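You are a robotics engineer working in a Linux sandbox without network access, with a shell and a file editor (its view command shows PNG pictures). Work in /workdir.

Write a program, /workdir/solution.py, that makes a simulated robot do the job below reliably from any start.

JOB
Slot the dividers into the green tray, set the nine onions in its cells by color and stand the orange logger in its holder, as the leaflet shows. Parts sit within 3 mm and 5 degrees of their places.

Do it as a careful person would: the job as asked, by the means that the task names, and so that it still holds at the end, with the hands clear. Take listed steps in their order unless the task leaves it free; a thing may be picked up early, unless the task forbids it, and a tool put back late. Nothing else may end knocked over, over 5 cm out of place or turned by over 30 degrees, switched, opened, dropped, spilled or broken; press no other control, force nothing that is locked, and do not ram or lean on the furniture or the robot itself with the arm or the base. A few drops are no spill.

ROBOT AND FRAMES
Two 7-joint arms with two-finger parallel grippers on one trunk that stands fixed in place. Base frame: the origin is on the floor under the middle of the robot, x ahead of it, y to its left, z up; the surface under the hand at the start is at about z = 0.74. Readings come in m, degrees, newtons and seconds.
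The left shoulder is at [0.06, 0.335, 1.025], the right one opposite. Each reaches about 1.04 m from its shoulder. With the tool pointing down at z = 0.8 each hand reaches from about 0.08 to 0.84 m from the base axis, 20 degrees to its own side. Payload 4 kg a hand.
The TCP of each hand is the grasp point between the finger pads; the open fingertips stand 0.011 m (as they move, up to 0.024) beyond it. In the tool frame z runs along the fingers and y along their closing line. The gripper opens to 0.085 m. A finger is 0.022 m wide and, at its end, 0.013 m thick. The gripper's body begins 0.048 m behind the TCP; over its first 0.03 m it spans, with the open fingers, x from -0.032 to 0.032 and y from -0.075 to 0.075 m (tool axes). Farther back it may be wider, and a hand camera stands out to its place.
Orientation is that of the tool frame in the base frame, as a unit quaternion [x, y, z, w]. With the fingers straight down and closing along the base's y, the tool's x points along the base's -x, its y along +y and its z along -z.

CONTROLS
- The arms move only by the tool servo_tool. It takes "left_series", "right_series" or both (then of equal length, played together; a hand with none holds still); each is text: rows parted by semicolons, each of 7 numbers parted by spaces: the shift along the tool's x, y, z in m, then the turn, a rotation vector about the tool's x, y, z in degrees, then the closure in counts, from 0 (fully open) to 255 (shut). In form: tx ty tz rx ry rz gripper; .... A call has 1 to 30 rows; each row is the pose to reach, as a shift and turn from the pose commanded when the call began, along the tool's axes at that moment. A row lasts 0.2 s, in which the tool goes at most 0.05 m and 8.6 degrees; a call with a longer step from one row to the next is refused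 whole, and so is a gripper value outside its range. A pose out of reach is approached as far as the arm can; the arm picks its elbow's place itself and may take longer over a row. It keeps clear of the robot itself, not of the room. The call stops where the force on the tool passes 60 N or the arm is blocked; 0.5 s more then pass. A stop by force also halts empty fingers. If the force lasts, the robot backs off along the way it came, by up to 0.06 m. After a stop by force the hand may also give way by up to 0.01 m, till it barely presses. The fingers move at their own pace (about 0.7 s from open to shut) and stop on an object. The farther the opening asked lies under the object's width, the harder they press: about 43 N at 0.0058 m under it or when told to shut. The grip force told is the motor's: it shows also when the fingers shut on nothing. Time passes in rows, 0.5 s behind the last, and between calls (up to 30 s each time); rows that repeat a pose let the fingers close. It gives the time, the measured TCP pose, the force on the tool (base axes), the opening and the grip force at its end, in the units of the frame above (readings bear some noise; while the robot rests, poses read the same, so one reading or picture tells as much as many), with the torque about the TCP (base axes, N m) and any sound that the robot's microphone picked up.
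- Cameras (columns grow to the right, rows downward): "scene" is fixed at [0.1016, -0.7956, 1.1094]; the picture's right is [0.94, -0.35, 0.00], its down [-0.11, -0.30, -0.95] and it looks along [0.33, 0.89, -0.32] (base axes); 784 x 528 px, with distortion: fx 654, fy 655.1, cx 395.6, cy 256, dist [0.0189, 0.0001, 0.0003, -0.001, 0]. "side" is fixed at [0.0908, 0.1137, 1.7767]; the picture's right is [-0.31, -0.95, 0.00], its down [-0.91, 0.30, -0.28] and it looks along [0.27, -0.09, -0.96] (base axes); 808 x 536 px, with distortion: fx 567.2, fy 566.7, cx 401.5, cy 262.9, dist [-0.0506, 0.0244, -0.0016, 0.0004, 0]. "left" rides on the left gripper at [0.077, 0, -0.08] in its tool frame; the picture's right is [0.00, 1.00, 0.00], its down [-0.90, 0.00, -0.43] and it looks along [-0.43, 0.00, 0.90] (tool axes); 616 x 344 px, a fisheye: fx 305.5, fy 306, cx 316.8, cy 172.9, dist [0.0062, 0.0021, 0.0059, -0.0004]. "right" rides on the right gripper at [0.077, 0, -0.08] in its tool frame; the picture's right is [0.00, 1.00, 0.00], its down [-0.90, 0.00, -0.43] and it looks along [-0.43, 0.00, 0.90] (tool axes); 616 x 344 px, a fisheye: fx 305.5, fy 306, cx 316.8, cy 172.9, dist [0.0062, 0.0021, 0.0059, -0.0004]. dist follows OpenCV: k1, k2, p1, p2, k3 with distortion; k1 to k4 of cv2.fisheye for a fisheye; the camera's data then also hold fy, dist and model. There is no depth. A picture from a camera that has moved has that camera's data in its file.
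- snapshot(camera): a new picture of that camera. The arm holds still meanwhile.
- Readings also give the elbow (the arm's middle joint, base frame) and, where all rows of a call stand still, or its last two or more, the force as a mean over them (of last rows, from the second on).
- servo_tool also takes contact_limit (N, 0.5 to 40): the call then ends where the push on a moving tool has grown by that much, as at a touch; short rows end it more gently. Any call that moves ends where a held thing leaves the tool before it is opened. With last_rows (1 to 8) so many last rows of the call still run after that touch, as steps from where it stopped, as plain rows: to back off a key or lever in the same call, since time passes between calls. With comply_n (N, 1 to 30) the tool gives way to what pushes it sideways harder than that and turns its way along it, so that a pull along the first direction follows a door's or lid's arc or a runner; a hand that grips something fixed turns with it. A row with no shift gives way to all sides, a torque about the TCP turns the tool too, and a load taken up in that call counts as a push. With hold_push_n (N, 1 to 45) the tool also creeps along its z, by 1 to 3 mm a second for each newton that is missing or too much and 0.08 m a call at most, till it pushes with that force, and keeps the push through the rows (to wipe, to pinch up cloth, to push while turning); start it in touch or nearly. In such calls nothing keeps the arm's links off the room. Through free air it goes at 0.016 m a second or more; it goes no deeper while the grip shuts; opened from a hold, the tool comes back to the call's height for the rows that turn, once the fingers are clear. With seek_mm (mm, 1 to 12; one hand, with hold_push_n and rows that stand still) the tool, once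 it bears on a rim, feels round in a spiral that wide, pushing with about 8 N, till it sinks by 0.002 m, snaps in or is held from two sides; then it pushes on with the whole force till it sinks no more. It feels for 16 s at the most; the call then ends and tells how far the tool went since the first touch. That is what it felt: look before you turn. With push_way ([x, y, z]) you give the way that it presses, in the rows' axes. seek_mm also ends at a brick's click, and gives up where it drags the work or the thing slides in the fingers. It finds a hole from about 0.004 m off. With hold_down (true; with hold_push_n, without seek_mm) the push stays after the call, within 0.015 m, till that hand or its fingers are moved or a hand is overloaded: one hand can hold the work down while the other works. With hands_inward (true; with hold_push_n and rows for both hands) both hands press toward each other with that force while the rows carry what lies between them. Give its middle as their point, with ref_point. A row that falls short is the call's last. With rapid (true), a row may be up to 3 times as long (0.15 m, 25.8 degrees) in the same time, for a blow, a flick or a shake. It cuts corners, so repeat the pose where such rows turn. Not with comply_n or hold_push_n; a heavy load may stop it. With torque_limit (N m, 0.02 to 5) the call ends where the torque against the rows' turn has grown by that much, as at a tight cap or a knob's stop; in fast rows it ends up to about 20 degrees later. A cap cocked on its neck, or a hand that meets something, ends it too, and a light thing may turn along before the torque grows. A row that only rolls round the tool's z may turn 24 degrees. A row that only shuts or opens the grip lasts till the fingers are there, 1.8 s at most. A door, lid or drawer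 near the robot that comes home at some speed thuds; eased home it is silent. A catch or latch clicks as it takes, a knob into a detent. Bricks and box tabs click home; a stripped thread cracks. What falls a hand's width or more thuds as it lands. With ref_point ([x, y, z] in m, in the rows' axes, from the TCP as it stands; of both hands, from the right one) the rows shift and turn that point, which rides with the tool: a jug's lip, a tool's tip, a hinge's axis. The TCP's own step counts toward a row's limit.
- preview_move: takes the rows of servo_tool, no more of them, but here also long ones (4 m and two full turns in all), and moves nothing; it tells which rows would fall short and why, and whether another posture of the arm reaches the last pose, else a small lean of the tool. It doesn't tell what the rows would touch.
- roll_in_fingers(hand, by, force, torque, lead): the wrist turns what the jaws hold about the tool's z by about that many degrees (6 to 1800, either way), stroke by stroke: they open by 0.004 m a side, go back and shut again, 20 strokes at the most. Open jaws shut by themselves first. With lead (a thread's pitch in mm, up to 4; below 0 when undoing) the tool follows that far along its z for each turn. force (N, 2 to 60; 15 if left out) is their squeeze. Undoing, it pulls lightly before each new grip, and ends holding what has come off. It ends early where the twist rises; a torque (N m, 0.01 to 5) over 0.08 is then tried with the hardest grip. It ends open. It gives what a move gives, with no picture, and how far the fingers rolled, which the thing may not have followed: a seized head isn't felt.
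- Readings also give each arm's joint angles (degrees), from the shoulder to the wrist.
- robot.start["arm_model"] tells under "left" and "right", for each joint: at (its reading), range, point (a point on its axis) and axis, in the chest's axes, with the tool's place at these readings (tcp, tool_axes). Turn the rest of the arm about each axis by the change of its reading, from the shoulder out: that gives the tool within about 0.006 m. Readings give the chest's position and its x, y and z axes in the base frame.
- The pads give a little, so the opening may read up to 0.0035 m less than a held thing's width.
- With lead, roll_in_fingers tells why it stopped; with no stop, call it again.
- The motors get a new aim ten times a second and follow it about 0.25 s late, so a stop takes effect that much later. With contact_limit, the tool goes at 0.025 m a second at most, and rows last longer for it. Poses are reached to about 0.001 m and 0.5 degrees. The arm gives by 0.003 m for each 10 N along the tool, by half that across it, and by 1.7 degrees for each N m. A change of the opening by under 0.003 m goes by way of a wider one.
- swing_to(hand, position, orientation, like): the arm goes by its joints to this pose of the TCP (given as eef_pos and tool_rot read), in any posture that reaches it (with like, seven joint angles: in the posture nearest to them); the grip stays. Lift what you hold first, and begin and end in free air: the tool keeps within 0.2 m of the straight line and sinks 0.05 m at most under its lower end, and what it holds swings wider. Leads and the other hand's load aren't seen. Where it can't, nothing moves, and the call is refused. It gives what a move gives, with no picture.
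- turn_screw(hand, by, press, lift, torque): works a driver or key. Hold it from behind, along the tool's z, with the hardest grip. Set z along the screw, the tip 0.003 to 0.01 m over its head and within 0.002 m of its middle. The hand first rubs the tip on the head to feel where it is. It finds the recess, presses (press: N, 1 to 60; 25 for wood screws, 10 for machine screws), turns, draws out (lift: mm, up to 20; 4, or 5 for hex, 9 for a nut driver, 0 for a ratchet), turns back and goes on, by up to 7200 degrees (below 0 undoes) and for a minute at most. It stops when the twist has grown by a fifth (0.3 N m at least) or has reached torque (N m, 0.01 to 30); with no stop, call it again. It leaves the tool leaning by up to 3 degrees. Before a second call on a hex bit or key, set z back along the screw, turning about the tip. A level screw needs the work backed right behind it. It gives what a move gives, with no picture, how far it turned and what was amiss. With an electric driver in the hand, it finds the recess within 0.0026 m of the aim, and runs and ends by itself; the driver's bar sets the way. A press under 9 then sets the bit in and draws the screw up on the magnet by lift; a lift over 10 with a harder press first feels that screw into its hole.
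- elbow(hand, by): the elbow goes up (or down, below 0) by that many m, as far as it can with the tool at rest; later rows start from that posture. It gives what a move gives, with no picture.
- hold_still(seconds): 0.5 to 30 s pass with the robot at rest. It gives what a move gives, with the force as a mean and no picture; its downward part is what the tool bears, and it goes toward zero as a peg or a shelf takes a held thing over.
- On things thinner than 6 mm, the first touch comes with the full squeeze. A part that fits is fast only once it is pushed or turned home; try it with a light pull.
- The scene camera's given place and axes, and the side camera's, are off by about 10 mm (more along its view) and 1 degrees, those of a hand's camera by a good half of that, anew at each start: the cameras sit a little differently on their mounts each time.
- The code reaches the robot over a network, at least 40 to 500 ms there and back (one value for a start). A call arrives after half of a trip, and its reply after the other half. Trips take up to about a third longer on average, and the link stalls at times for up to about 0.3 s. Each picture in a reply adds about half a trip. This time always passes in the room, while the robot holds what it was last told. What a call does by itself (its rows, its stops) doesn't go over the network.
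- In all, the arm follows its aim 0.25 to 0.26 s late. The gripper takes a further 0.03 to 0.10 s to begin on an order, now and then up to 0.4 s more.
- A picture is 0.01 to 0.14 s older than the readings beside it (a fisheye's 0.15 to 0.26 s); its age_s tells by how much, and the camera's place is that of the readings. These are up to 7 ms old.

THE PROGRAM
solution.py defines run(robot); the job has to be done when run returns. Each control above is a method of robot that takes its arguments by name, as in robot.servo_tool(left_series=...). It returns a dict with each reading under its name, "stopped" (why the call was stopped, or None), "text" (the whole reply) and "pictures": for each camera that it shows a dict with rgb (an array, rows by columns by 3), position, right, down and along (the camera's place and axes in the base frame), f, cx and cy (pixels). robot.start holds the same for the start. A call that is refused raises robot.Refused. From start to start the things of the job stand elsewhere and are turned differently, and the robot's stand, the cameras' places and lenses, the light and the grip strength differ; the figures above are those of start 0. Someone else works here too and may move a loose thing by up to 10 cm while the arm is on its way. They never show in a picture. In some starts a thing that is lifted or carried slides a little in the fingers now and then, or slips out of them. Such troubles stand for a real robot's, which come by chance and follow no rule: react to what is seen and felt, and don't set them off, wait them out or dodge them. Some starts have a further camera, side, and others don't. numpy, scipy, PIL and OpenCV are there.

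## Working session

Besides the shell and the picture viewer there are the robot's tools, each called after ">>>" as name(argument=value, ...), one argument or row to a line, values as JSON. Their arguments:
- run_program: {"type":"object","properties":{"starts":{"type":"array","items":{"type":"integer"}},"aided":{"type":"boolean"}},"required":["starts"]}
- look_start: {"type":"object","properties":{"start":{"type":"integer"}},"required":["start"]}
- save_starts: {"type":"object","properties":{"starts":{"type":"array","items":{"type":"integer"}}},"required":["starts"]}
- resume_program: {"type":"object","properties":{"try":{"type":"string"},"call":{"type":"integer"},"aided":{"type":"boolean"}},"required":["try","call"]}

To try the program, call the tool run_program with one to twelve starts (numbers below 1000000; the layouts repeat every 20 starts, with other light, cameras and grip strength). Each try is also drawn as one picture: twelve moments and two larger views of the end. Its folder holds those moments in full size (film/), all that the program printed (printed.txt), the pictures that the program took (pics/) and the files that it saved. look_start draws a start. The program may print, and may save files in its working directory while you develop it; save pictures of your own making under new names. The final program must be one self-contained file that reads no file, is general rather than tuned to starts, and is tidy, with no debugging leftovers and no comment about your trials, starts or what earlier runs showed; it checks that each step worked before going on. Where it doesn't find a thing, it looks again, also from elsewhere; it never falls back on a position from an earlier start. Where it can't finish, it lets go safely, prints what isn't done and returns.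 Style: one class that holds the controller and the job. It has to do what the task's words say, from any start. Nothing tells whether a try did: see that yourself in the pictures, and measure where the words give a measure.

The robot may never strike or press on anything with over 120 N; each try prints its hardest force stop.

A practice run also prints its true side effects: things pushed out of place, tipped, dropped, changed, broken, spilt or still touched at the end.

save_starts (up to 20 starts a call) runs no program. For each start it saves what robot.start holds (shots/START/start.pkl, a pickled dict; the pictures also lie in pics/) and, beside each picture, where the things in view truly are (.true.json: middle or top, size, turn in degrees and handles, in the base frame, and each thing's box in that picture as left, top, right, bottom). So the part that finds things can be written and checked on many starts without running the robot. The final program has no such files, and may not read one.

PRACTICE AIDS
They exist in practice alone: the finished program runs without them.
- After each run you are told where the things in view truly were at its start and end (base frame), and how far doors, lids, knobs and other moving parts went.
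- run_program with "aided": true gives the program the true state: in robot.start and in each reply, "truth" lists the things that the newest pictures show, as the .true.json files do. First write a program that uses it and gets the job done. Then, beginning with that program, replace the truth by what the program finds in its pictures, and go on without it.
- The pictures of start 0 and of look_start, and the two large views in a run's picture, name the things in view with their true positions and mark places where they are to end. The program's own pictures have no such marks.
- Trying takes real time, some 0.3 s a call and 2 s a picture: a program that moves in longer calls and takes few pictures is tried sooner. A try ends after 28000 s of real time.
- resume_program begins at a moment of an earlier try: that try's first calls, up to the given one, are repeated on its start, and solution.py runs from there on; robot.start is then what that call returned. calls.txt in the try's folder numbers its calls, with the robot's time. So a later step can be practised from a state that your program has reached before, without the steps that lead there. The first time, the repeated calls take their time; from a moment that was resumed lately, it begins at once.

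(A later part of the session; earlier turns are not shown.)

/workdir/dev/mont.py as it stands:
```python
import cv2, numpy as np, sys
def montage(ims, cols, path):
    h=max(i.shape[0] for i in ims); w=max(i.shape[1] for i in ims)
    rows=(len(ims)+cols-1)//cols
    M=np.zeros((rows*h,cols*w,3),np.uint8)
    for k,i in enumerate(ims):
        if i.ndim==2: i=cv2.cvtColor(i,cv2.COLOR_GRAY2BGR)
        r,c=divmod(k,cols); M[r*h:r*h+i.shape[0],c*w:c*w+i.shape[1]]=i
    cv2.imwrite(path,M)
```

```bash
cd /workdir; head -22 runs/003_start0/printed.txt; cd dev; python3 -c "
from mont import *
import pickle
L=pickle.load(open('../runs/003_start0/log.pkl','rb'))
ims=[cv2.rotate(l[2]['rgb'][...,::-1],cv2.ROTATE_180) for l in L]
montage(ims[:10],3,'../view/a.png')
montage(ims[10:],3,'../view/b.png')
"
```

```text
move left [0.4313 0.107  0.983 ] err mm [ 1.2  1.3 -1.3] deg [-0.09 -0.04  0.14] F [-0.1, -0.4, 0.3] 0.0851 None clock 1.9 J [5.4, 41.6, -35.9, 70.9, 7.7, 94.1, 141.1] [70.0, -360.0]
move left [0.4313 0.107  0.983 ] err mm [ 1.3  1.3 -1.4] deg [-0.09 -0.04  0.14] F [0.4, -0.8, -0.5] 0.0851 None clock 3.5 J [5.4, 41.5, -35.9, 70.9, 7.7, 94.1, 141.1] [70.0, -360.0]
move left [0.4313 0.107  0.983 ] err mm [ 1.3  1.3 -1.4] deg [-0.09 -0.04  0.14] F [0.3, -0.7, -0.4] 0.0851 None clock 4.9 J [5.4, 41.6, -35.9, 70.9, 7.7, 94.1, 141.1] [70.0, -360.0]
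move left [0.5026 0.187  0.823 ] err mm [ 1.2  1.6 -0.2] deg [-0.09 -0.04  0.14] F [0.2, -0.7, 0.8] 0.0851 None clock 6.9 J [-1.5, 56.8, -31.4, 71.5, 16.5, 81.3, 151.1] [50.0, -360.0]
move left [0.5026 0.027  0.823 ] err mm [-0.7  0.2 -1.4] deg [-0.09 -0.04  0.14] F [-0.9, -0.2, -0.7] 0.0851 None clock 8.9 J [15.6, 63.8, -32.3, 54.7, 14.0, 87.4, 139.9] [50.0, -350.0]
move left [0.3626 0.027  0.823 ] err mm [-0.8  1.9 -1.3] deg [-0.09 -0.04  0.14] F [0.4, 0.9, 1.3] 0.0851 None clock 10.9 J [15.2, 51.0, -34.4, 87.5, 10.0, 66.7, 131.4] [90.0, -360.0]
move left [0.3626 0.187  0.823 ] err mm [0.6 1.2 0.2] deg [-0.09 -0.04  0.14] F [0.5, 0.5, -1.1] 0.0851 None clock 12.9 J [-3.6, 44.3, -33.5, 102.5, 13.2, 62.5, 145.0] [90.0, -360.0]
move left [0.5122 0.147  0.8072] err mm [-0.3  0.8 -0.4] deg [-0.14 -0.06  0.21] F [-0.3, -0.5, 0.7] 0.0851 None clock 15.2 J [16.0, 36.2, -14.2, 111.4, 39.0, 24.2, 118.7] [80.0, -360.0]
move left [0.5122 0.067  0.8072] err mm [ 0.5  2.5 -1. ] deg [-0.14 -0.06  0.21] F [0.6, 0.0, 0.5] 0.0851 None clock 16.9 J [25.7, 39.6, -13.6, 103.4, 36.4, 30.1, 113.9] [80.0, -360.0]
move left [ 0.4344 -0.027   0.8072] err mm [-1.1 -0.3  1.1] deg [-0.08 -0.1  -0.03] F [-0.2, 0.3, 0.4] 0.0851 None clock 20.0 J [9.2, 48.4, -47.8, 104.2, 51.2, 34.7, 166.7] [20.0, -360.0]
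move left [0.3206 0.2492 0.8243] err mm [-0.3  0.  -1.6] deg [ 0.08 -0.13  0.18] F [0.0, 0.1, -0.1] 0.0851 None clock 25.0 J [16.4, 20.8, -8.0, 135.8, 19.0, 25.0, 68.6] [170.0, -350.0]
move left [0.4322 0.2249 0.8148] err mm [-0.  -3.3 -0.8] deg [0.11 0.06 0.05] F [-0.8, 0.1, 0.5] 0.0851 None clock 26.8 J [28.5, 32.4, 0.7, 115.8, 24.9, 36.7, 61.4] [150.0, -320.0]
move left [0.347  0.2969 0.9029] err mm [ 1.8  1.1 -1. ] deg [0.11 0.06 0.05] F [0.0, 0.4, -0.6] 0.0851 None clock 28.8 J [21.1, 10.6, -1.2, 128.4, 22.4, 43.9, 71.1] [110.0, -360.0]
move left [0.3585 0.3029 0.8319] err mm [-0.7  0.1 -1.1] deg [ 0.02  0.14 -0.04] F [-0.2, 0.6, 0.8] 0.0851 None clock 30.4 J [44.1, 26.5, 18.3, 132.3, 32.6, 31.6, 49.6] [150.0, -340.0]
move left [0.3894 0.4026 0.915 ] err mm [ 0.7 -0.3  1.3] deg [ 0.03  0.17 -0.11] F [-0.5, 0.0, 0.7] 0.0851 None clock 33.3 J [-42.5, 27.1, -19.5, 105.5, -11.1, 65.6, 135.9] [130.0, -360.0]
move left [0.4126 0.3606 0.915 ] err mm [-0.5  0.3  0.4] deg [-0.26 -0.12  0.04] F [-0.4, 0.0, 0.3] 0.0851 None clock 37.0 J [-26.6, 40.0, -44.4, 92.9, 26.4, 84.5, 170.4] [40.0, -360.0]
move left [0.5034 0.3304 0.815 ] err mm [0.9 0.3 0.6] deg [-0.24 -0.12  0.15] F [-0.1, -0.5, 0.4] 0.0851 None clock 39.0 J [-17.4, 58.3, -41.8, 76.9, 34.3, 84.2, 166.8] [30.0, -360.0]
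move left [0.5089 0.3355 0.8319] err mm [-0.4  1.1  0.7] deg [ 0.04  0.15 -0.01] F [0.5, 0.2, 0.5] 0.0851 None clock 41.7 J [-32.1, 32.1, -33.1, 126.7, 74.7, 7.8, 129.7] [50.0, -360.0]
move left [0.5089 0.3355 0.9319] err mm [-3.3  0.7 -1.7] deg [0.01 0.15 0.1 ] F [-0.6, 0.2, -0.4] 0.0851 None clock 43.6 J [-57.5, 30.1, -68.9, 119.6, 47.6, 30.8, 155.7] [40.0, -360.0]
move left [0.354  0.415  0.9609] err mm [-1.5  0.7 -1.1] deg [-0.11 -0.2  -0.  ] F [-0.6, -0.4, -0.1] 0.0851 None clock 46.2 J [-62.9, 70.2, -121.8, 116.6, 56.9, 106.8, 175.6] [0.0, -360.0]
move left [0.4027 0.4599 0.8446] err mm [-43.6 -37.9 102. ] deg [22.59  2.99 39.95] F [-0.2, 0.2, -0.8] 0.0851 None clock 47.3 J [-58.0, 81.4, -129.9, 116.1, 60.2, 117.5, 175.6] [0.0, -360.0]
move left [0.4027 0.4599 0.9446] err mm [-29.5 -71.4  82.4] deg [22.43  2.53 40.48] F [0.4, -0.4, 0.3] 0.0851 None clock 48.7 J [-53.7, 70.2, -131.6, 105.9, 54.2, 117.6, 174.9] [0.0, -360.0]
```

View /workdir/view/a.png

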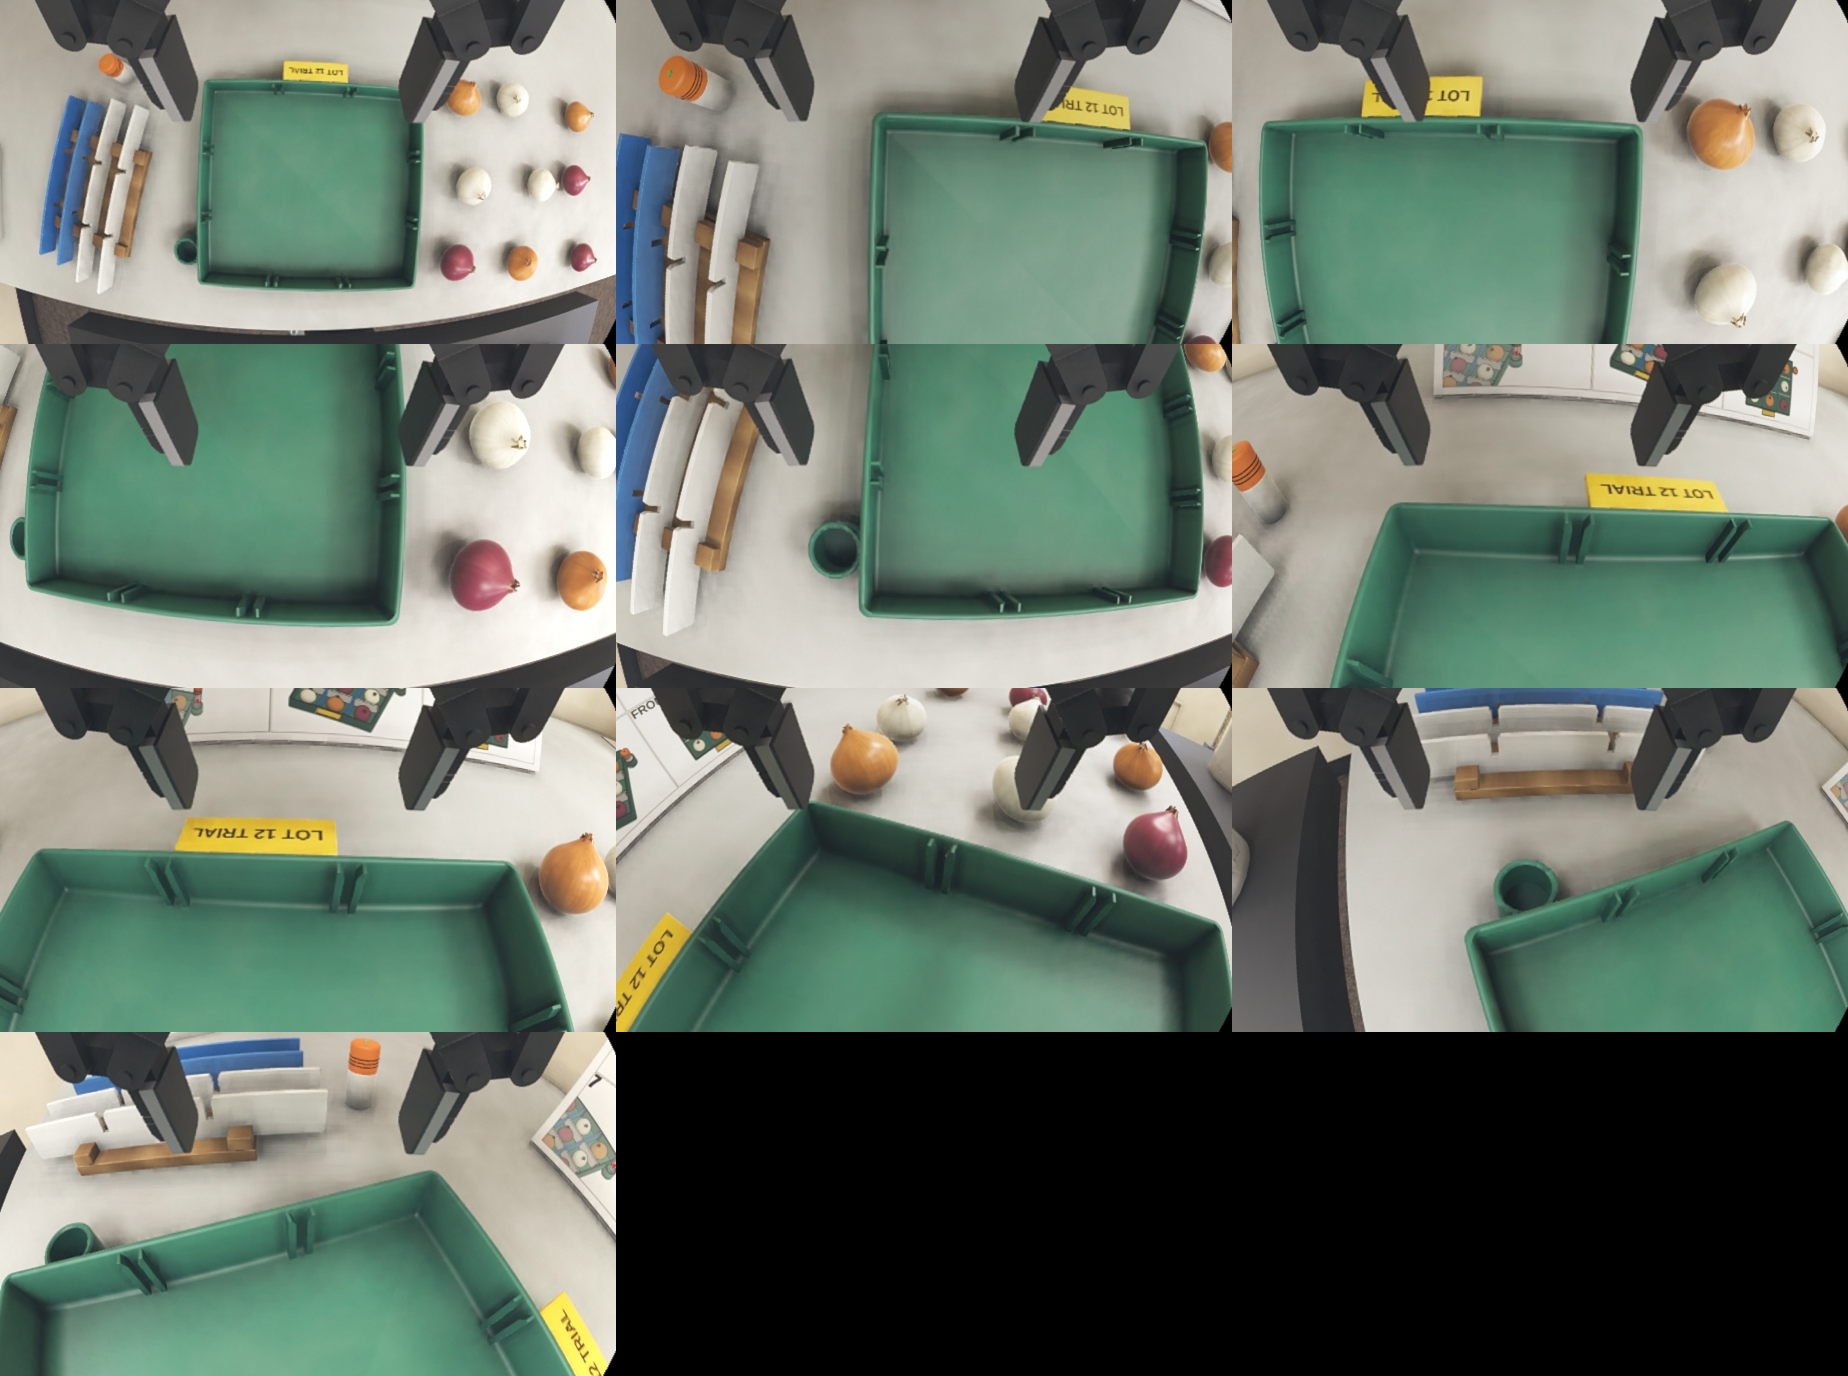

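View /workdir/view/b.png

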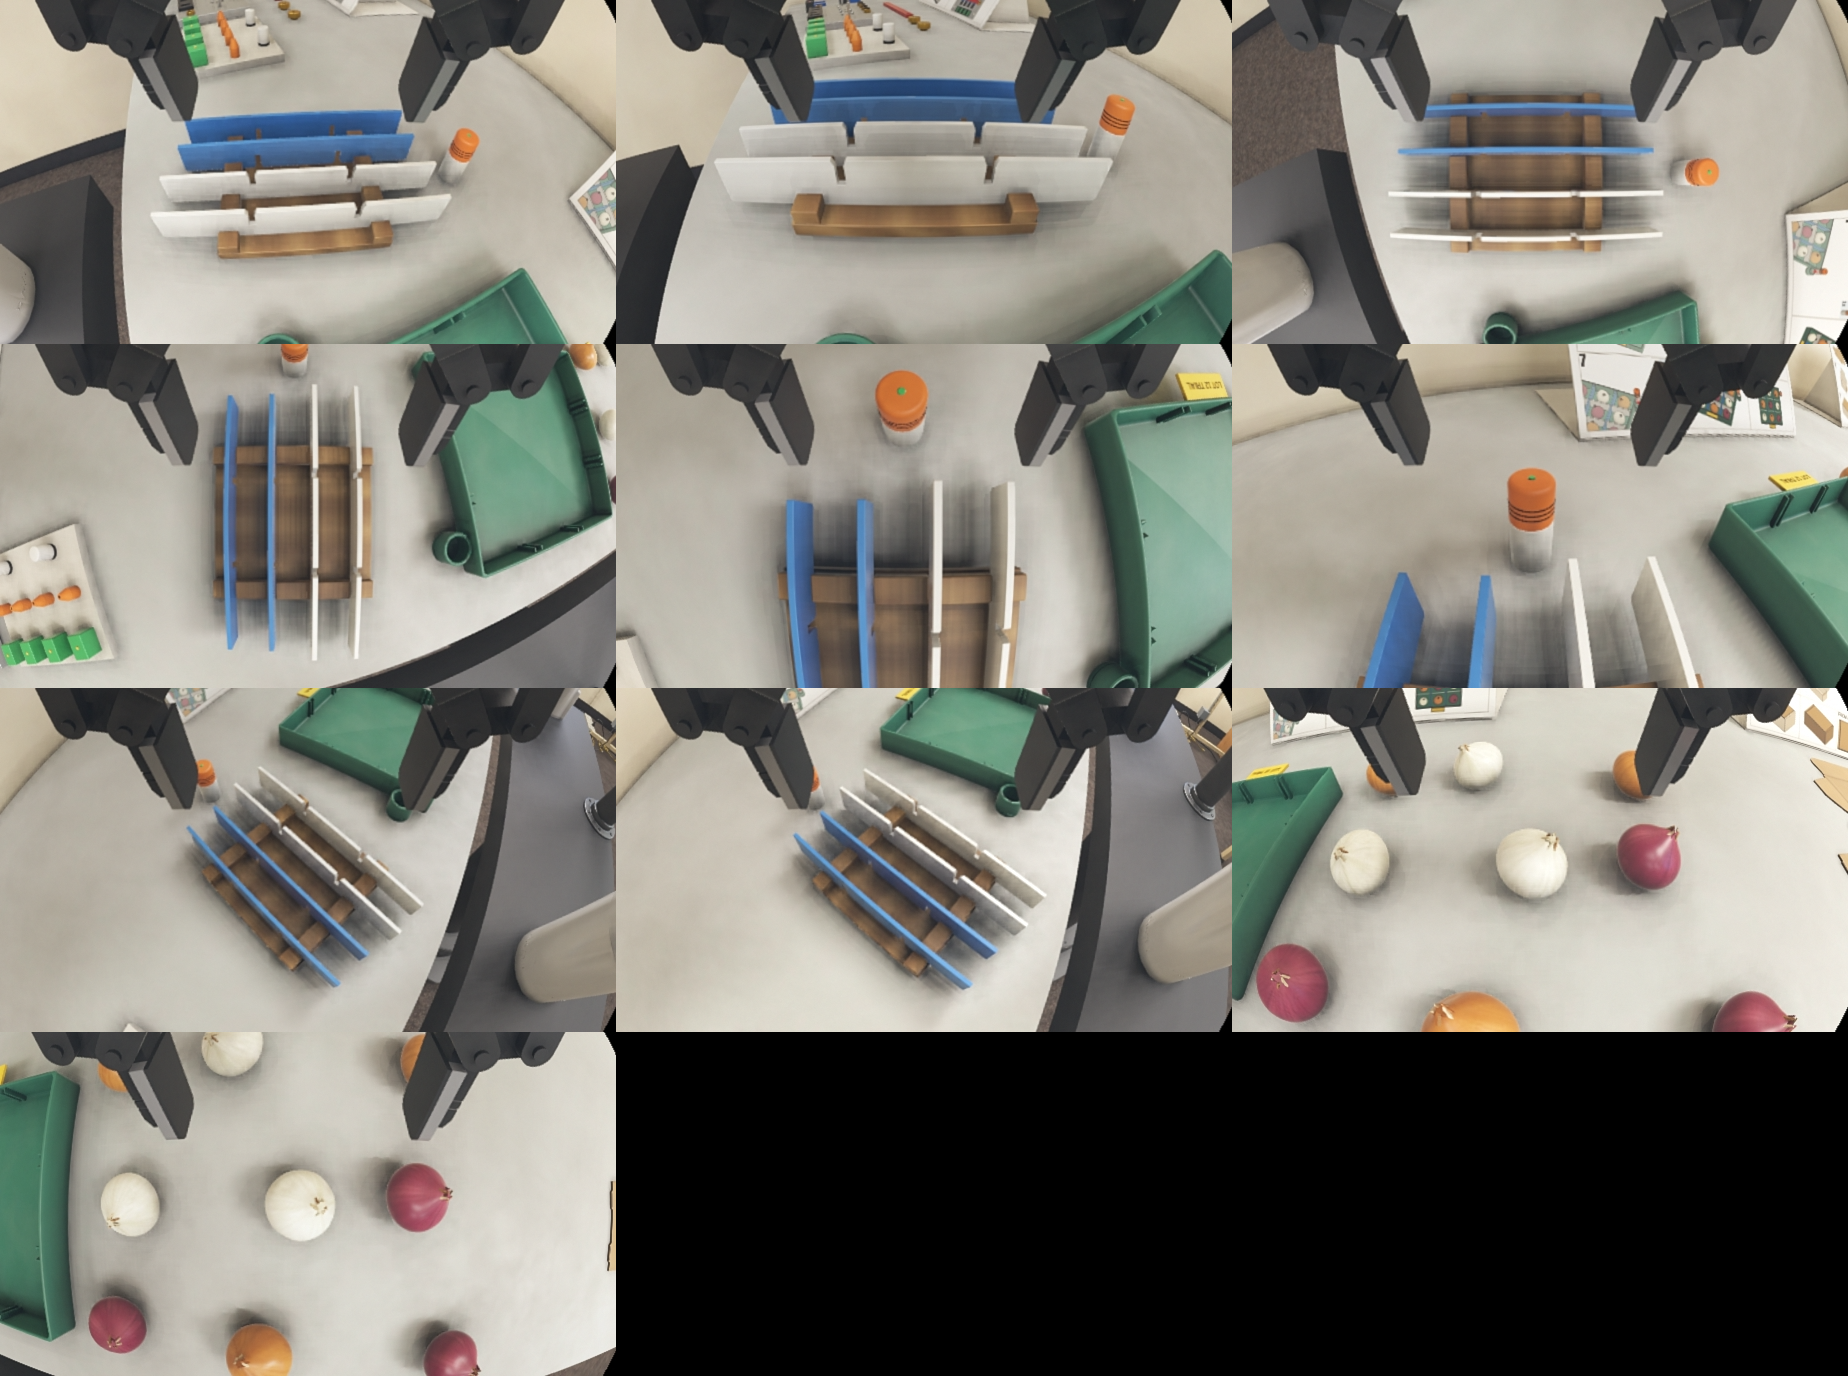

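```bash
cd /workdir/dev; python3 -c "
import pickle, numpy as np
from scipy.spatial.transform import Rotation as Rot
np.set_printoptions(precision=4,suppress=True,linewidth=200)
for s in range(20):
    d=pickle.load(open(f'../shots/{s}/start.pkl','rb'))
    for h in ['left','right']:
        p=d['pictures'][h]; R=Rot.from_quat(d[h+'_tool_rot']).as_matrix(); C=np.c_[p['right'],p['down'],p['along']]
        print(s,h,R.T@(p['position']-d[h+'_eef_pos']),R.T@p['along'],R.T@p['right'],p['f'],p['fy'],p['cx'],p['cy'],p['dist'],p['rgb'].shape, d[h+'_joint angles'][::2])
"
```

```text
0 left [ 0.078   0.0004 -0.0804] [-0.4305 -0.0005  0.9026] [-0.0015  1.     -0.0001] 305.5 306.0 316.8 172.9 [ 0.0062  0.0021  0.0059 -0.0004] (344, 616, 3) [1.7, -34.3, 16.8, 145.3]
0 right [ 0.0771  0.0001 -0.0797] [-0.4296 -0.0004  0.903 ] [-0.0009  1.      0.    ] 305.5 306.0 316.8 172.9 [ 0.0062  0.0021  0.0059 -0.0004] (344, 616, 3) [-26.0, -64.3, 29.0, 140.9]
1 left [ 0.0775  0.001  -0.0803] [-0.4307 -0.0002  0.9025] [-0.0012  1.     -0.0004] 305.5 306.0 316.8 172.9 [ 0.0062  0.0021  0.0059 -0.0004] (344, 616, 3) [4.6, -36.6, 13.3, 138.7]
1 right [ 0.0772  0.0008 -0.0798] [-0.431   0.0008  0.9024] [ 0.0007  1.     -0.0006] 305.5 306.0 316.8 172.9 [ 0.0062  0.0021  0.0059 -0.0004] (344, 616, 3) [-23.7, -59.1, 28.7, 140.8]
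2 left [ 0.0776  0.001  -0.0802] [-0.4294 -0.001   0.9031] [0.     1.     0.0011] 305.5 306.0 316.8 172.9 [ 0.0062  0.0021  0.0059 -0.0004] (344, 616, 3) [21.2, -18.4, 7.3, 140.7]
2 right [ 0.0768  0.0007 -0.0799] [-0.4296 -0.0011  0.903 ] [-0.0001  1.      0.0011] 305.5 306.0 316.8 172.9 [ 0.0062  0.0021  0.0059 -0.0004] (344, 616, 3) [-38.3, -73.1, 28.5, 144.9]
3 left [ 0.0756 -0.0007 -0.0803] [-0.431   0.0005  0.9024] [0.0012 1.     0.    ] 305.5 306.0 316.8 172.9 [ 0.0062  0.0021  0.0059 -0.0004] (344, 616, 3) [-9.4, -30.0, 11.8, 157.3]
3 right [ 0.0763 -0.001  -0.08  ] [-0.431   0.0014  0.9023] [ 0.0028  1.     -0.0001] 305.5 306.0 316.8 172.9 [ 0.0062  0.0021  0.0059 -0.0004] (344, 616, 3) [-7.8, -44.5, 12.6, 143.3]
4 left [ 0.0754 -0.0001 -0.0803] [-0.4297 -0.0016  0.903 ] [-0.002   1.      0.0008] 305.5 306.0 316.8 172.9 [ 0.0062  0.0021  0.0059 -0.0004] (344, 616, 3) [0.1, -36.2, 11.4, 142.9]
4 right [ 0.0761 -0.0003 -0.08  ] [-0.4298 -0.0011  0.9029] [-0.0022  1.      0.0003] 305.5 306.0 316.8 172.9 [ 0.0062  0.0021  0.0059 -0.0004] (344, 616, 3) [-6.6, -44.8, 23.7, 140.6]
5 left [ 0.0761 -0.0011 -0.0805] [-0.4302 -0.0007  0.9028] [0.0013 1.     0.0013] 305.5 306.0 316.8 172.9 [ 0.0062  0.0021  0.0059 -0.0004] (344, 616, 3) [-44.6, -76.9, 29.9, 145.0]
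5 right [ 0.0766 -0.0005 -0.0803] [-0.4298 -0.0006  0.9029] [0.0024 1.     0.0019] 305.5 306.0 316.8 172.9 [ 0.0062  0.0021  0.0059 -0.0004] (344, 616, 3) [-1.7, -38.7, 12.5, 141.9]
6 left [ 0.077  -0.0012 -0.0801] [-0.4323  0.0007  0.9018] [ 0.0011  1.     -0.0002] 305.5 306.0 316.8 172.9 [ 0.0062  0.0021  0.0059 -0.0004] (344, 616, 3) [-41.6, -71.5, 27.0, 147.6]
6 right [ 0.0796 -0.0006 -0.0758] [-0.4322 -0.0006  0.9018] [0.0007 1.     0.001 ] 305.5 306.0 316.8 172.9 [ 0.0062  0.0021  0.0059 -0.0004] (344, 616, 3) [9.7, -28.7, 16.2, 142.4]
7 left [ 0.0759  0.0003 -0.0804] [-0.431  -0.0006  0.9023] [-0.0002  1.      0.0005] 305.5 306.0 316.8 172.9 [ 0.0062  0.0021  0.0059 -0.0004] (344, 616, 3) [-1.1, -30.6, 7.0, 150.3]
7 right [ 0.076  -0.0002 -0.08  ] [-0.4301  0.0009  0.9028] [ 0.001   1.     -0.0005] 305.5 306.0 316.8 172.9 [ 0.0062  0.0021  0.0059 -0.0004] (344, 616, 3) [-13.1, -48.4, 21.4, 145.4]
8 left [ 0.0763 -0.0014 -0.0801] [-0.4311  0.0002  0.9024] [ 0.0003  1.     -0.0001] 305.5 306.0 316.8 172.9 [ 0.0062  0.0021  0.0059 -0.0004] (344, 616, 3) [8.6, -30.7, 11.0, 140.6]
8 right [ 0.0768 -0.0008 -0.0802] [-0.4305  0.0001  0.9027] [-0.0003  1.     -0.0003] 305.5 306.0 316.8 172.9 [ 0.0062  0.0021  0.0059 -0.0004] (344, 616, 3) [-26.5, -67.0, 29.5, 140.6]
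9 left [ 0.0784  0.     -0.0802] [-0.4305  0.0001  0.9026] [0.0001 1.     0.    ] 305.5 306.0 316.8 172.9 [ 0.0062  0.0021  0.0059 -0.0004] (344, 616, 3) [-0.1, -42.0, 22.3, 140.0]
9 right [ 0.0822  0.0002 -0.0782] [-0.4291 -0.0001  0.9033] [0.0018 1.     0.001 ] 305.5 306.0 316.8 172.9 [ 0.0062  0.0021  0.0059 -0.0004] (344, 616, 3) [-17.2, -50.5, 12.3, 146.0]
10 left [ 0.076  -0.0014 -0.0805] [-0.4296 -0.0013  0.9031] [-0.0012  1.      0.0009] 305.5 306.0 316.8 172.9 [ 0.0062  0.0021  0.0059 -0.0004] (344, 616, 3) [-5.9, -24.4, 8.2, 160.9]
10 right [ 0.077  -0.0008 -0.0798] [-0.4295 -0.0001  0.9031] [0.0007 1.     0.0005] 305.5 306.0 316.8 172.9 [ 0.0062  0.0021  0.0059 -0.0004] (344, 616, 3) [-1.7, -39.7, 12.2, 142.1]
11 left [ 0.0764 -0.001  -0.0799] [-0.4299 -0.0005  0.9029] [-0.0002  1.      0.0005] 305.5 306.0 316.8 172.9 [ 0.0062  0.0021  0.0059 -0.0004] (344, 616, 3) [-20.2, -54.2, 25.9, 142.8]
11 right [ 0.0772 -0.0004 -0.0799] [-0.4298 -0.0005  0.9029] [-0.0005  1.      0.0003] 305.5 306.0 316.8 172.9 [ 0.0062  0.0021  0.0059 -0.0004] (344, 616, 3) [-14.3, -48.2, 20.6, 146.7]
12 left [ 0.0754 -0.0002 -0.0803] [-0.4298 -0.0028  0.9029] [-0.0018  1.      0.0022] 305.5 306.0 316.8 172.9 [ 0.0062  0.0021  0.0059 -0.0004] (344, 616, 3) [-7.1, -42.6, 22.5, 142.2]
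12 right [ 0.0763 -0.0004 -0.0802] [-0.4288 -0.0014  0.9035] [-0.0003  1.      0.0015] 305.5 306.0 316.8 172.9 [ 0.0062  0.0021  0.0059 -0.0004] (344, 616, 3) [-40.7, -73.1, 33.3, 145.9]
13 left [ 0.0779  0.0012 -0.0803] [-0.4314  0.0008  0.9022] [-0.0007  1.     -0.0012] 305.5 306.0 316.8 172.9 [ 0.0062  0.0021  0.0059 -0.0004] (344, 616, 3) [-17.3, -55.3, 28.2, 139.3]
13 right [ 0.077   0.0006 -0.08  ] [-0.4312  0.0008  0.9023] [-0.0011  1.     -0.0014] 305.5 306.0 316.8 172.9 [ 0.0062  0.0021  0.0059 -0.0004] (344, 616, 3) [-11.6, -46.9, 23.3, 142.8]
14 left [ 0.0781 -0.001  -0.0803] [-0.4307 -0.0012  0.9025] [-0.0006  1.      0.0011] 305.5 306.0 316.8 172.9 [ 0.0062  0.0021  0.0059 -0.0004] (344, 616, 3) [-13.2, -49.7, 13.6, 143.3]
14 right [ 0.0777 -0.0002 -0.0798] [-0.4311 -0.0015  0.9023] [0.0005 1.     0.0019] 305.5 306.0 316.8 172.9 [ 0.0062  0.0021  0.0059 -0.0004] (344, 616, 3) [-20.4, -49.1, 21.7, 147.9]
15 left [ 0.0782 -0.0003 -0.08  ] [-0.4323  0.0016  0.9018] [ 0.0014  1.     -0.0011] 305.5 306.0 316.8 172.9 [ 0.0062  0.0021  0.0059 -0.0004] (344, 616, 3) [-22.0, -53.0, 23.5, 146.1]
15 right [ 0.0773  0.0001 -0.0799] [-0.4322  0.0028  0.9018] [ 0.0033  1.     -0.0015] 305.5 306.0 316.8 172.9 [ 0.0062  0.0021  0.0059 -0.0004] (344, 616, 3) [-24.4, -65.5, 30.1, 139.3]
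16 left [ 0.0765  0.0015 -0.0803] [-0.4309 -0.0004  0.9024] [0.     1.     0.0004] 305.5 306.0 316.8 172.9 [ 0.0062  0.0021  0.0059 -0.0004] (344, 616, 3) [-16.9, -40.5, 17.0, 153.0]
16 right [ 0.0762  0.0005 -0.0802] [-0.4303  0.0003  0.9027] [ 0.0004  1.     -0.0002] 305.5 306.0 316.8 172.9 [ 0.0062  0.0021  0.0059 -0.0004] (344, 616, 3) [-17.3, -49.8, 23.8, 144.3]
17 left [ 0.076  -0.0005 -0.0801] [-0.4293 -0.0006  0.9031] [-0.0001  1.      0.0006] 305.5 306.0 316.8 172.9 [ 0.0062  0.0021  0.0059 -0.0004] (344, 616, 3) [5.1, -32.6, 18.4, 142.0]
17 right [ 0.0816 -0.001  -0.0777] [-0.4288 -0.0002  0.9034] [0.0007 1.     0.0005] 305.5 306.0 316.8 172.9 [ 0.0062  0.0021  0.0059 -0.0004] (344, 616, 3) [-25.1, -62.3, 29.2, 140.4]
18 left [ 0.0758 -0.0009 -0.0802] [-0.4302 -0.0008  0.9028] [-0.0014  1.      0.0003] 305.5 306.0 316.8 172.9 [ 0.0062  0.0021  0.0059 -0.0004] (344, 616, 3) [6.9, -30.1, 16.7, 143.2]
18 right [ 0.0768 -0.001  -0.0799] [-0.4307  0.0005  0.9025] [ 0.0007  1.     -0.0002] 305.5 306.0 316.8 172.9 [ 0.0062  0.0021  0.0059 -0.0004] (344, 616, 3) [-49.9, -90.1, 36.4, 139.1]
19 left [ 0.0759  0.0005 -0.0803] [-0.4307  0.0008  0.9025] [ 0.0006  1.     -0.0007] 305.5 306.0 316.8 172.9 [ 0.0062  0.0021  0.0059 -0.0004] (344, 616, 3) [10.9, -30.0, 11.9, 138.5]
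19 right [ 0.0763 -0.0002 -0.08  ] [-0.4309  0.0009  0.9024] [ 0.0009  1.     -0.0005] 305.5 306.0 316.8 172.9 [ 0.0062  0.0021  0.0059 -0.0004] (344, 616, 3) [27.8, 52.4, -21.4, -151.1]
```

```bash
cd /workdir/dev; python3 -c "
import pickle, numpy as np
from scipy.spatial.transform import Rotation as Rot
np.set_printoptions(precision=4,suppress=True,linewidth=200)
for run in ['002','003']:
  L=pickle.load(open(f'../runs/{run}_start0/log.pkl','rb'))
  for tag,h,p,d,T in L:
        R=Rot.from_quat(d[h+'_tool_rot']).as_matrix(); C=np.c_[p['right'],p['down'],p['along']]
        print(h,R.T@(p['position']-d[h+'_eef_pos']),'base mm',1000*(p['position']-d[h+'_eef_pos']-R@[0.077,0,-0.08]),R.T@p['along'],R.T@p['right'],p['age_s'])
print(p['position'],p['right'])
print([t for t in T if 'onion' in t['name']][:1])
"; cat ../runs/003_start0/pics/004_left.json
```

```text
right [ 0.0777  0.0002 -0.0797] base mm [-0.431   0.2677 -0.6199] [-0.4307  0.0007  0.9024] [ 0.0008  1.     -0.0003] 0.205
right [ 0.077   0.0002 -0.0803] base mm [-0.1048  0.1882  0.2364] [-0.4299 -0.0013  0.9028] [-0.0008  1.0001  0.0011] 0.23
right [ 0.0774  0.0007 -0.0801] base mm [-0.3115  0.6747 -0.1296] [-0.4307 -0.0016  0.9025] [-0.0017  1.      0.0009] 0.212
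right [ 0.0771  0.0008 -0.0805] base mm [-0.2791  0.7878  0.347 ] [-0.4308 -0.003   0.9024] [-0.0007  0.9999  0.0029] 0.199
right [ 0.0774  0.0003 -0.08  ] base mm [-0.2616  0.361  -0.2262] [-0.4309 -0.0016  0.9024] [-0.0016  1.      0.0009] 0.204
right [ 0.0781  0.0002 -0.0802] base mm [-0.9547  0.2804 -0.448 ] [-0.4305  0.0014  0.9026] [-0.0006  1.     -0.0018] 0.205
right [ 0.0775  0.0005 -0.08  ] base mm [-0.3699  0.4925 -0.2706] [-0.431  -0.001   0.9022] [-0.0006  1.0001  0.0008] 0.223
right [ 0.0782  0.0003 -0.0803] base mm [-1.0895  0.393  -0.4551] [-0.4286 -0.0016  0.9034] [-0.0012  0.9999  0.0012] 0.204
right [ 0.0773  0.0003 -0.0801] base mm [-0.2946  0.2733 -0.045 ] [-0.43   -0.0009  0.9028] [-0.0007  0.9999  0.0006] 0.219
right [ 0.0769 -0.0001 -0.0803] base mm [-0.1115 -0.1253  0.2704] [-0.4302 -0.0014  0.9027] [-0.0005  0.9999  0.0014] 0.23
left [ 0.0777  0.0003 -0.0797] base mm [-0.7469  0.3263 -0.0199] [-0.4292 -0.0004  0.9032] [-0.0006  1.      0.0001] 0.206
left [ 0.0778  0.0002 -0.0802] base mm [-0.6469  0.2263  0.4801] [-0.4295 -0.0002  0.9031] [-0.0009  1.     -0.0002] 0.23
left [ 0.0777  0.0004 -0.0801] base mm [-0.5469  0.4263  0.3801] [-0.4291  0.0001  0.9033] [-0.0007  1.     -0.0004] 0.221
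left [ 0.0778  0.0001 -0.0798] base mm [-0.7469  0.1263  0.1801] [-0.4299 -0.0001  0.9029] [-0.001   1.     -0.0004] 0.225
left [ 0.0779  0.     -0.0796] base mm [-0.9469  0.0263 -0.0199] [-0.4298 -0.0005  0.9029] [-0.0013  1.     -0.0001] 0.206
left [ 0.0779  0.0004 -0.0802] base mm [-0.9581  0.4089 -0.0448] [-0.4317 -0.0007  0.9019] [-0.0024  1.     -0.0004] 0.221
left [ 0.0778 -0.0001 -0.0802] base mm [-0.8581 -0.0911 -0.0448] [-0.4311  0.0002  0.9023] [-0.002   1.     -0.0011] 0.212
left [ 0.0775 -0.0006 -0.0805] base mm [-0.7346  0.354   0.3344] [-0.4304 -0.0018  0.9026] [-0.0009  0.9999  0.0017] 0.214
left [ 0.0771  0.0008 -0.0801] base mm [-0.7599  0.1252  0.0917] [-0.4299 -0.0001  0.903 ] [-0.0004  1.      0.    ] 0.211
left [ 0.0772  0.0011 -0.0799] base mm [-1.1252  0.1857 -0.1118] [-0.4309 -0.0013  0.9024] [-0.0022  0.9999  0.0003] 0.235
left [ 0.0769  0.0008 -0.0803] base mm [-0.7252  0.2857  0.2882] [-0.4305 -0.0011  0.9026] [-0.0018  1.      0.0004] 0.229
left [ 0.0769  0.0011 -0.0804] base mm [-1.0713  0.272   0.3934] [-0.4306 -0.0026  0.9025] [-0.0016  1.      0.0021] 0.227
left [ 0.0771  0.0012 -0.08  ] base mm [-1.2333  0.2164  0.0416] [-0.4309 -0.0021  0.9024] [-0.0022  1.      0.0013] 0.219
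left [ 0.0779 -0.     -0.0797] base mm [-0.8923  0.2299  0.072 ] [-0.4302 -0.0001  0.9027] [0.0009 1.     0.0005] 0.221
left [ 0.0776  0.0002 -0.0796] base mm [-0.6665  0.442  -0.1305] [-0.4302 -0.0007  0.9027] [-0.0008  1.0001  0.0004] 0.222
left [ 0.0773 -0.0001 -0.0809] base mm [-0.6294  0.0506  0.6567] [-0.4297  0.0006  0.903 ] [-0.      1.     -0.0007] 0.221
left [ 0.0775 -0.001  -0.0801] base mm [-1.125  -0.0447  0.0674] [-0.43   -0.0001  0.9029] [-0.0005  1.     -0.0001] 0.207
left [ 0.0773 -0.0007 -0.0803] base mm [-0.7742 -0.0026  0.3497] [-0.4302 -0.0014  0.9028] [-0.002   1.      0.0006] 0.234
right [ 0.0771  0.0002 -0.0802] base mm [-0.1718  0.2123  0.1671] [-0.4301 -0.0011  0.9028] [-0.0015  1.      0.0004] 0.23
right [ 0.0776  0.0003 -0.0798] base mm [-0.647   0.3104  0.0803] [-0.4303  0.0007  0.9027] [-0.0009  1.     -0.0012] 0.201
[ 0.3872 -0.2302  0.9599] [ 0.0009  1.     -0.0012]
[{'name': 'small white onion', 'centre': [0.386, -0.232, 0.761], 'size': [0.046, 0.046, 0.041], 'yaw': -94.0, 'tilt': 0, 'foot_top_z': [0.74, 0.781]}]cat: ../runs/003_start0/pics/004_left.json: No such file or directory
```

```bash
cd /workdir/dev; python3 -c "
from mont import *
import pickle
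L=pickle.load(open('../runs/003_start0/log.pkl','rb'))
ims=[cv2.rotate(l[2]['rgb'][...,::-1],cv2.ROTATE_180) for l in L]
def z(i,x,y,w=150,h=110,k=4,g=1.0): 
    a=cv2.resize(ims[i][y:y+h,x:x+w],None,fx=k,fy=k,interpolation=cv2.INTER_CUBIC)
    return (255*(a/255.)**g).astype(np.uint8)
montage([z(6,280,130,g=.7),z(7,260,130,g=.7),z(4,180,165,g=.7),z(8,220,150,g=.7),z(11,190,105),z(10,220,100),z(14,225,20),z(4,330,190,g=.7),z(1,235,90,g=.7)],3,'../view/a.png')
"
```

```text
(no output)
```

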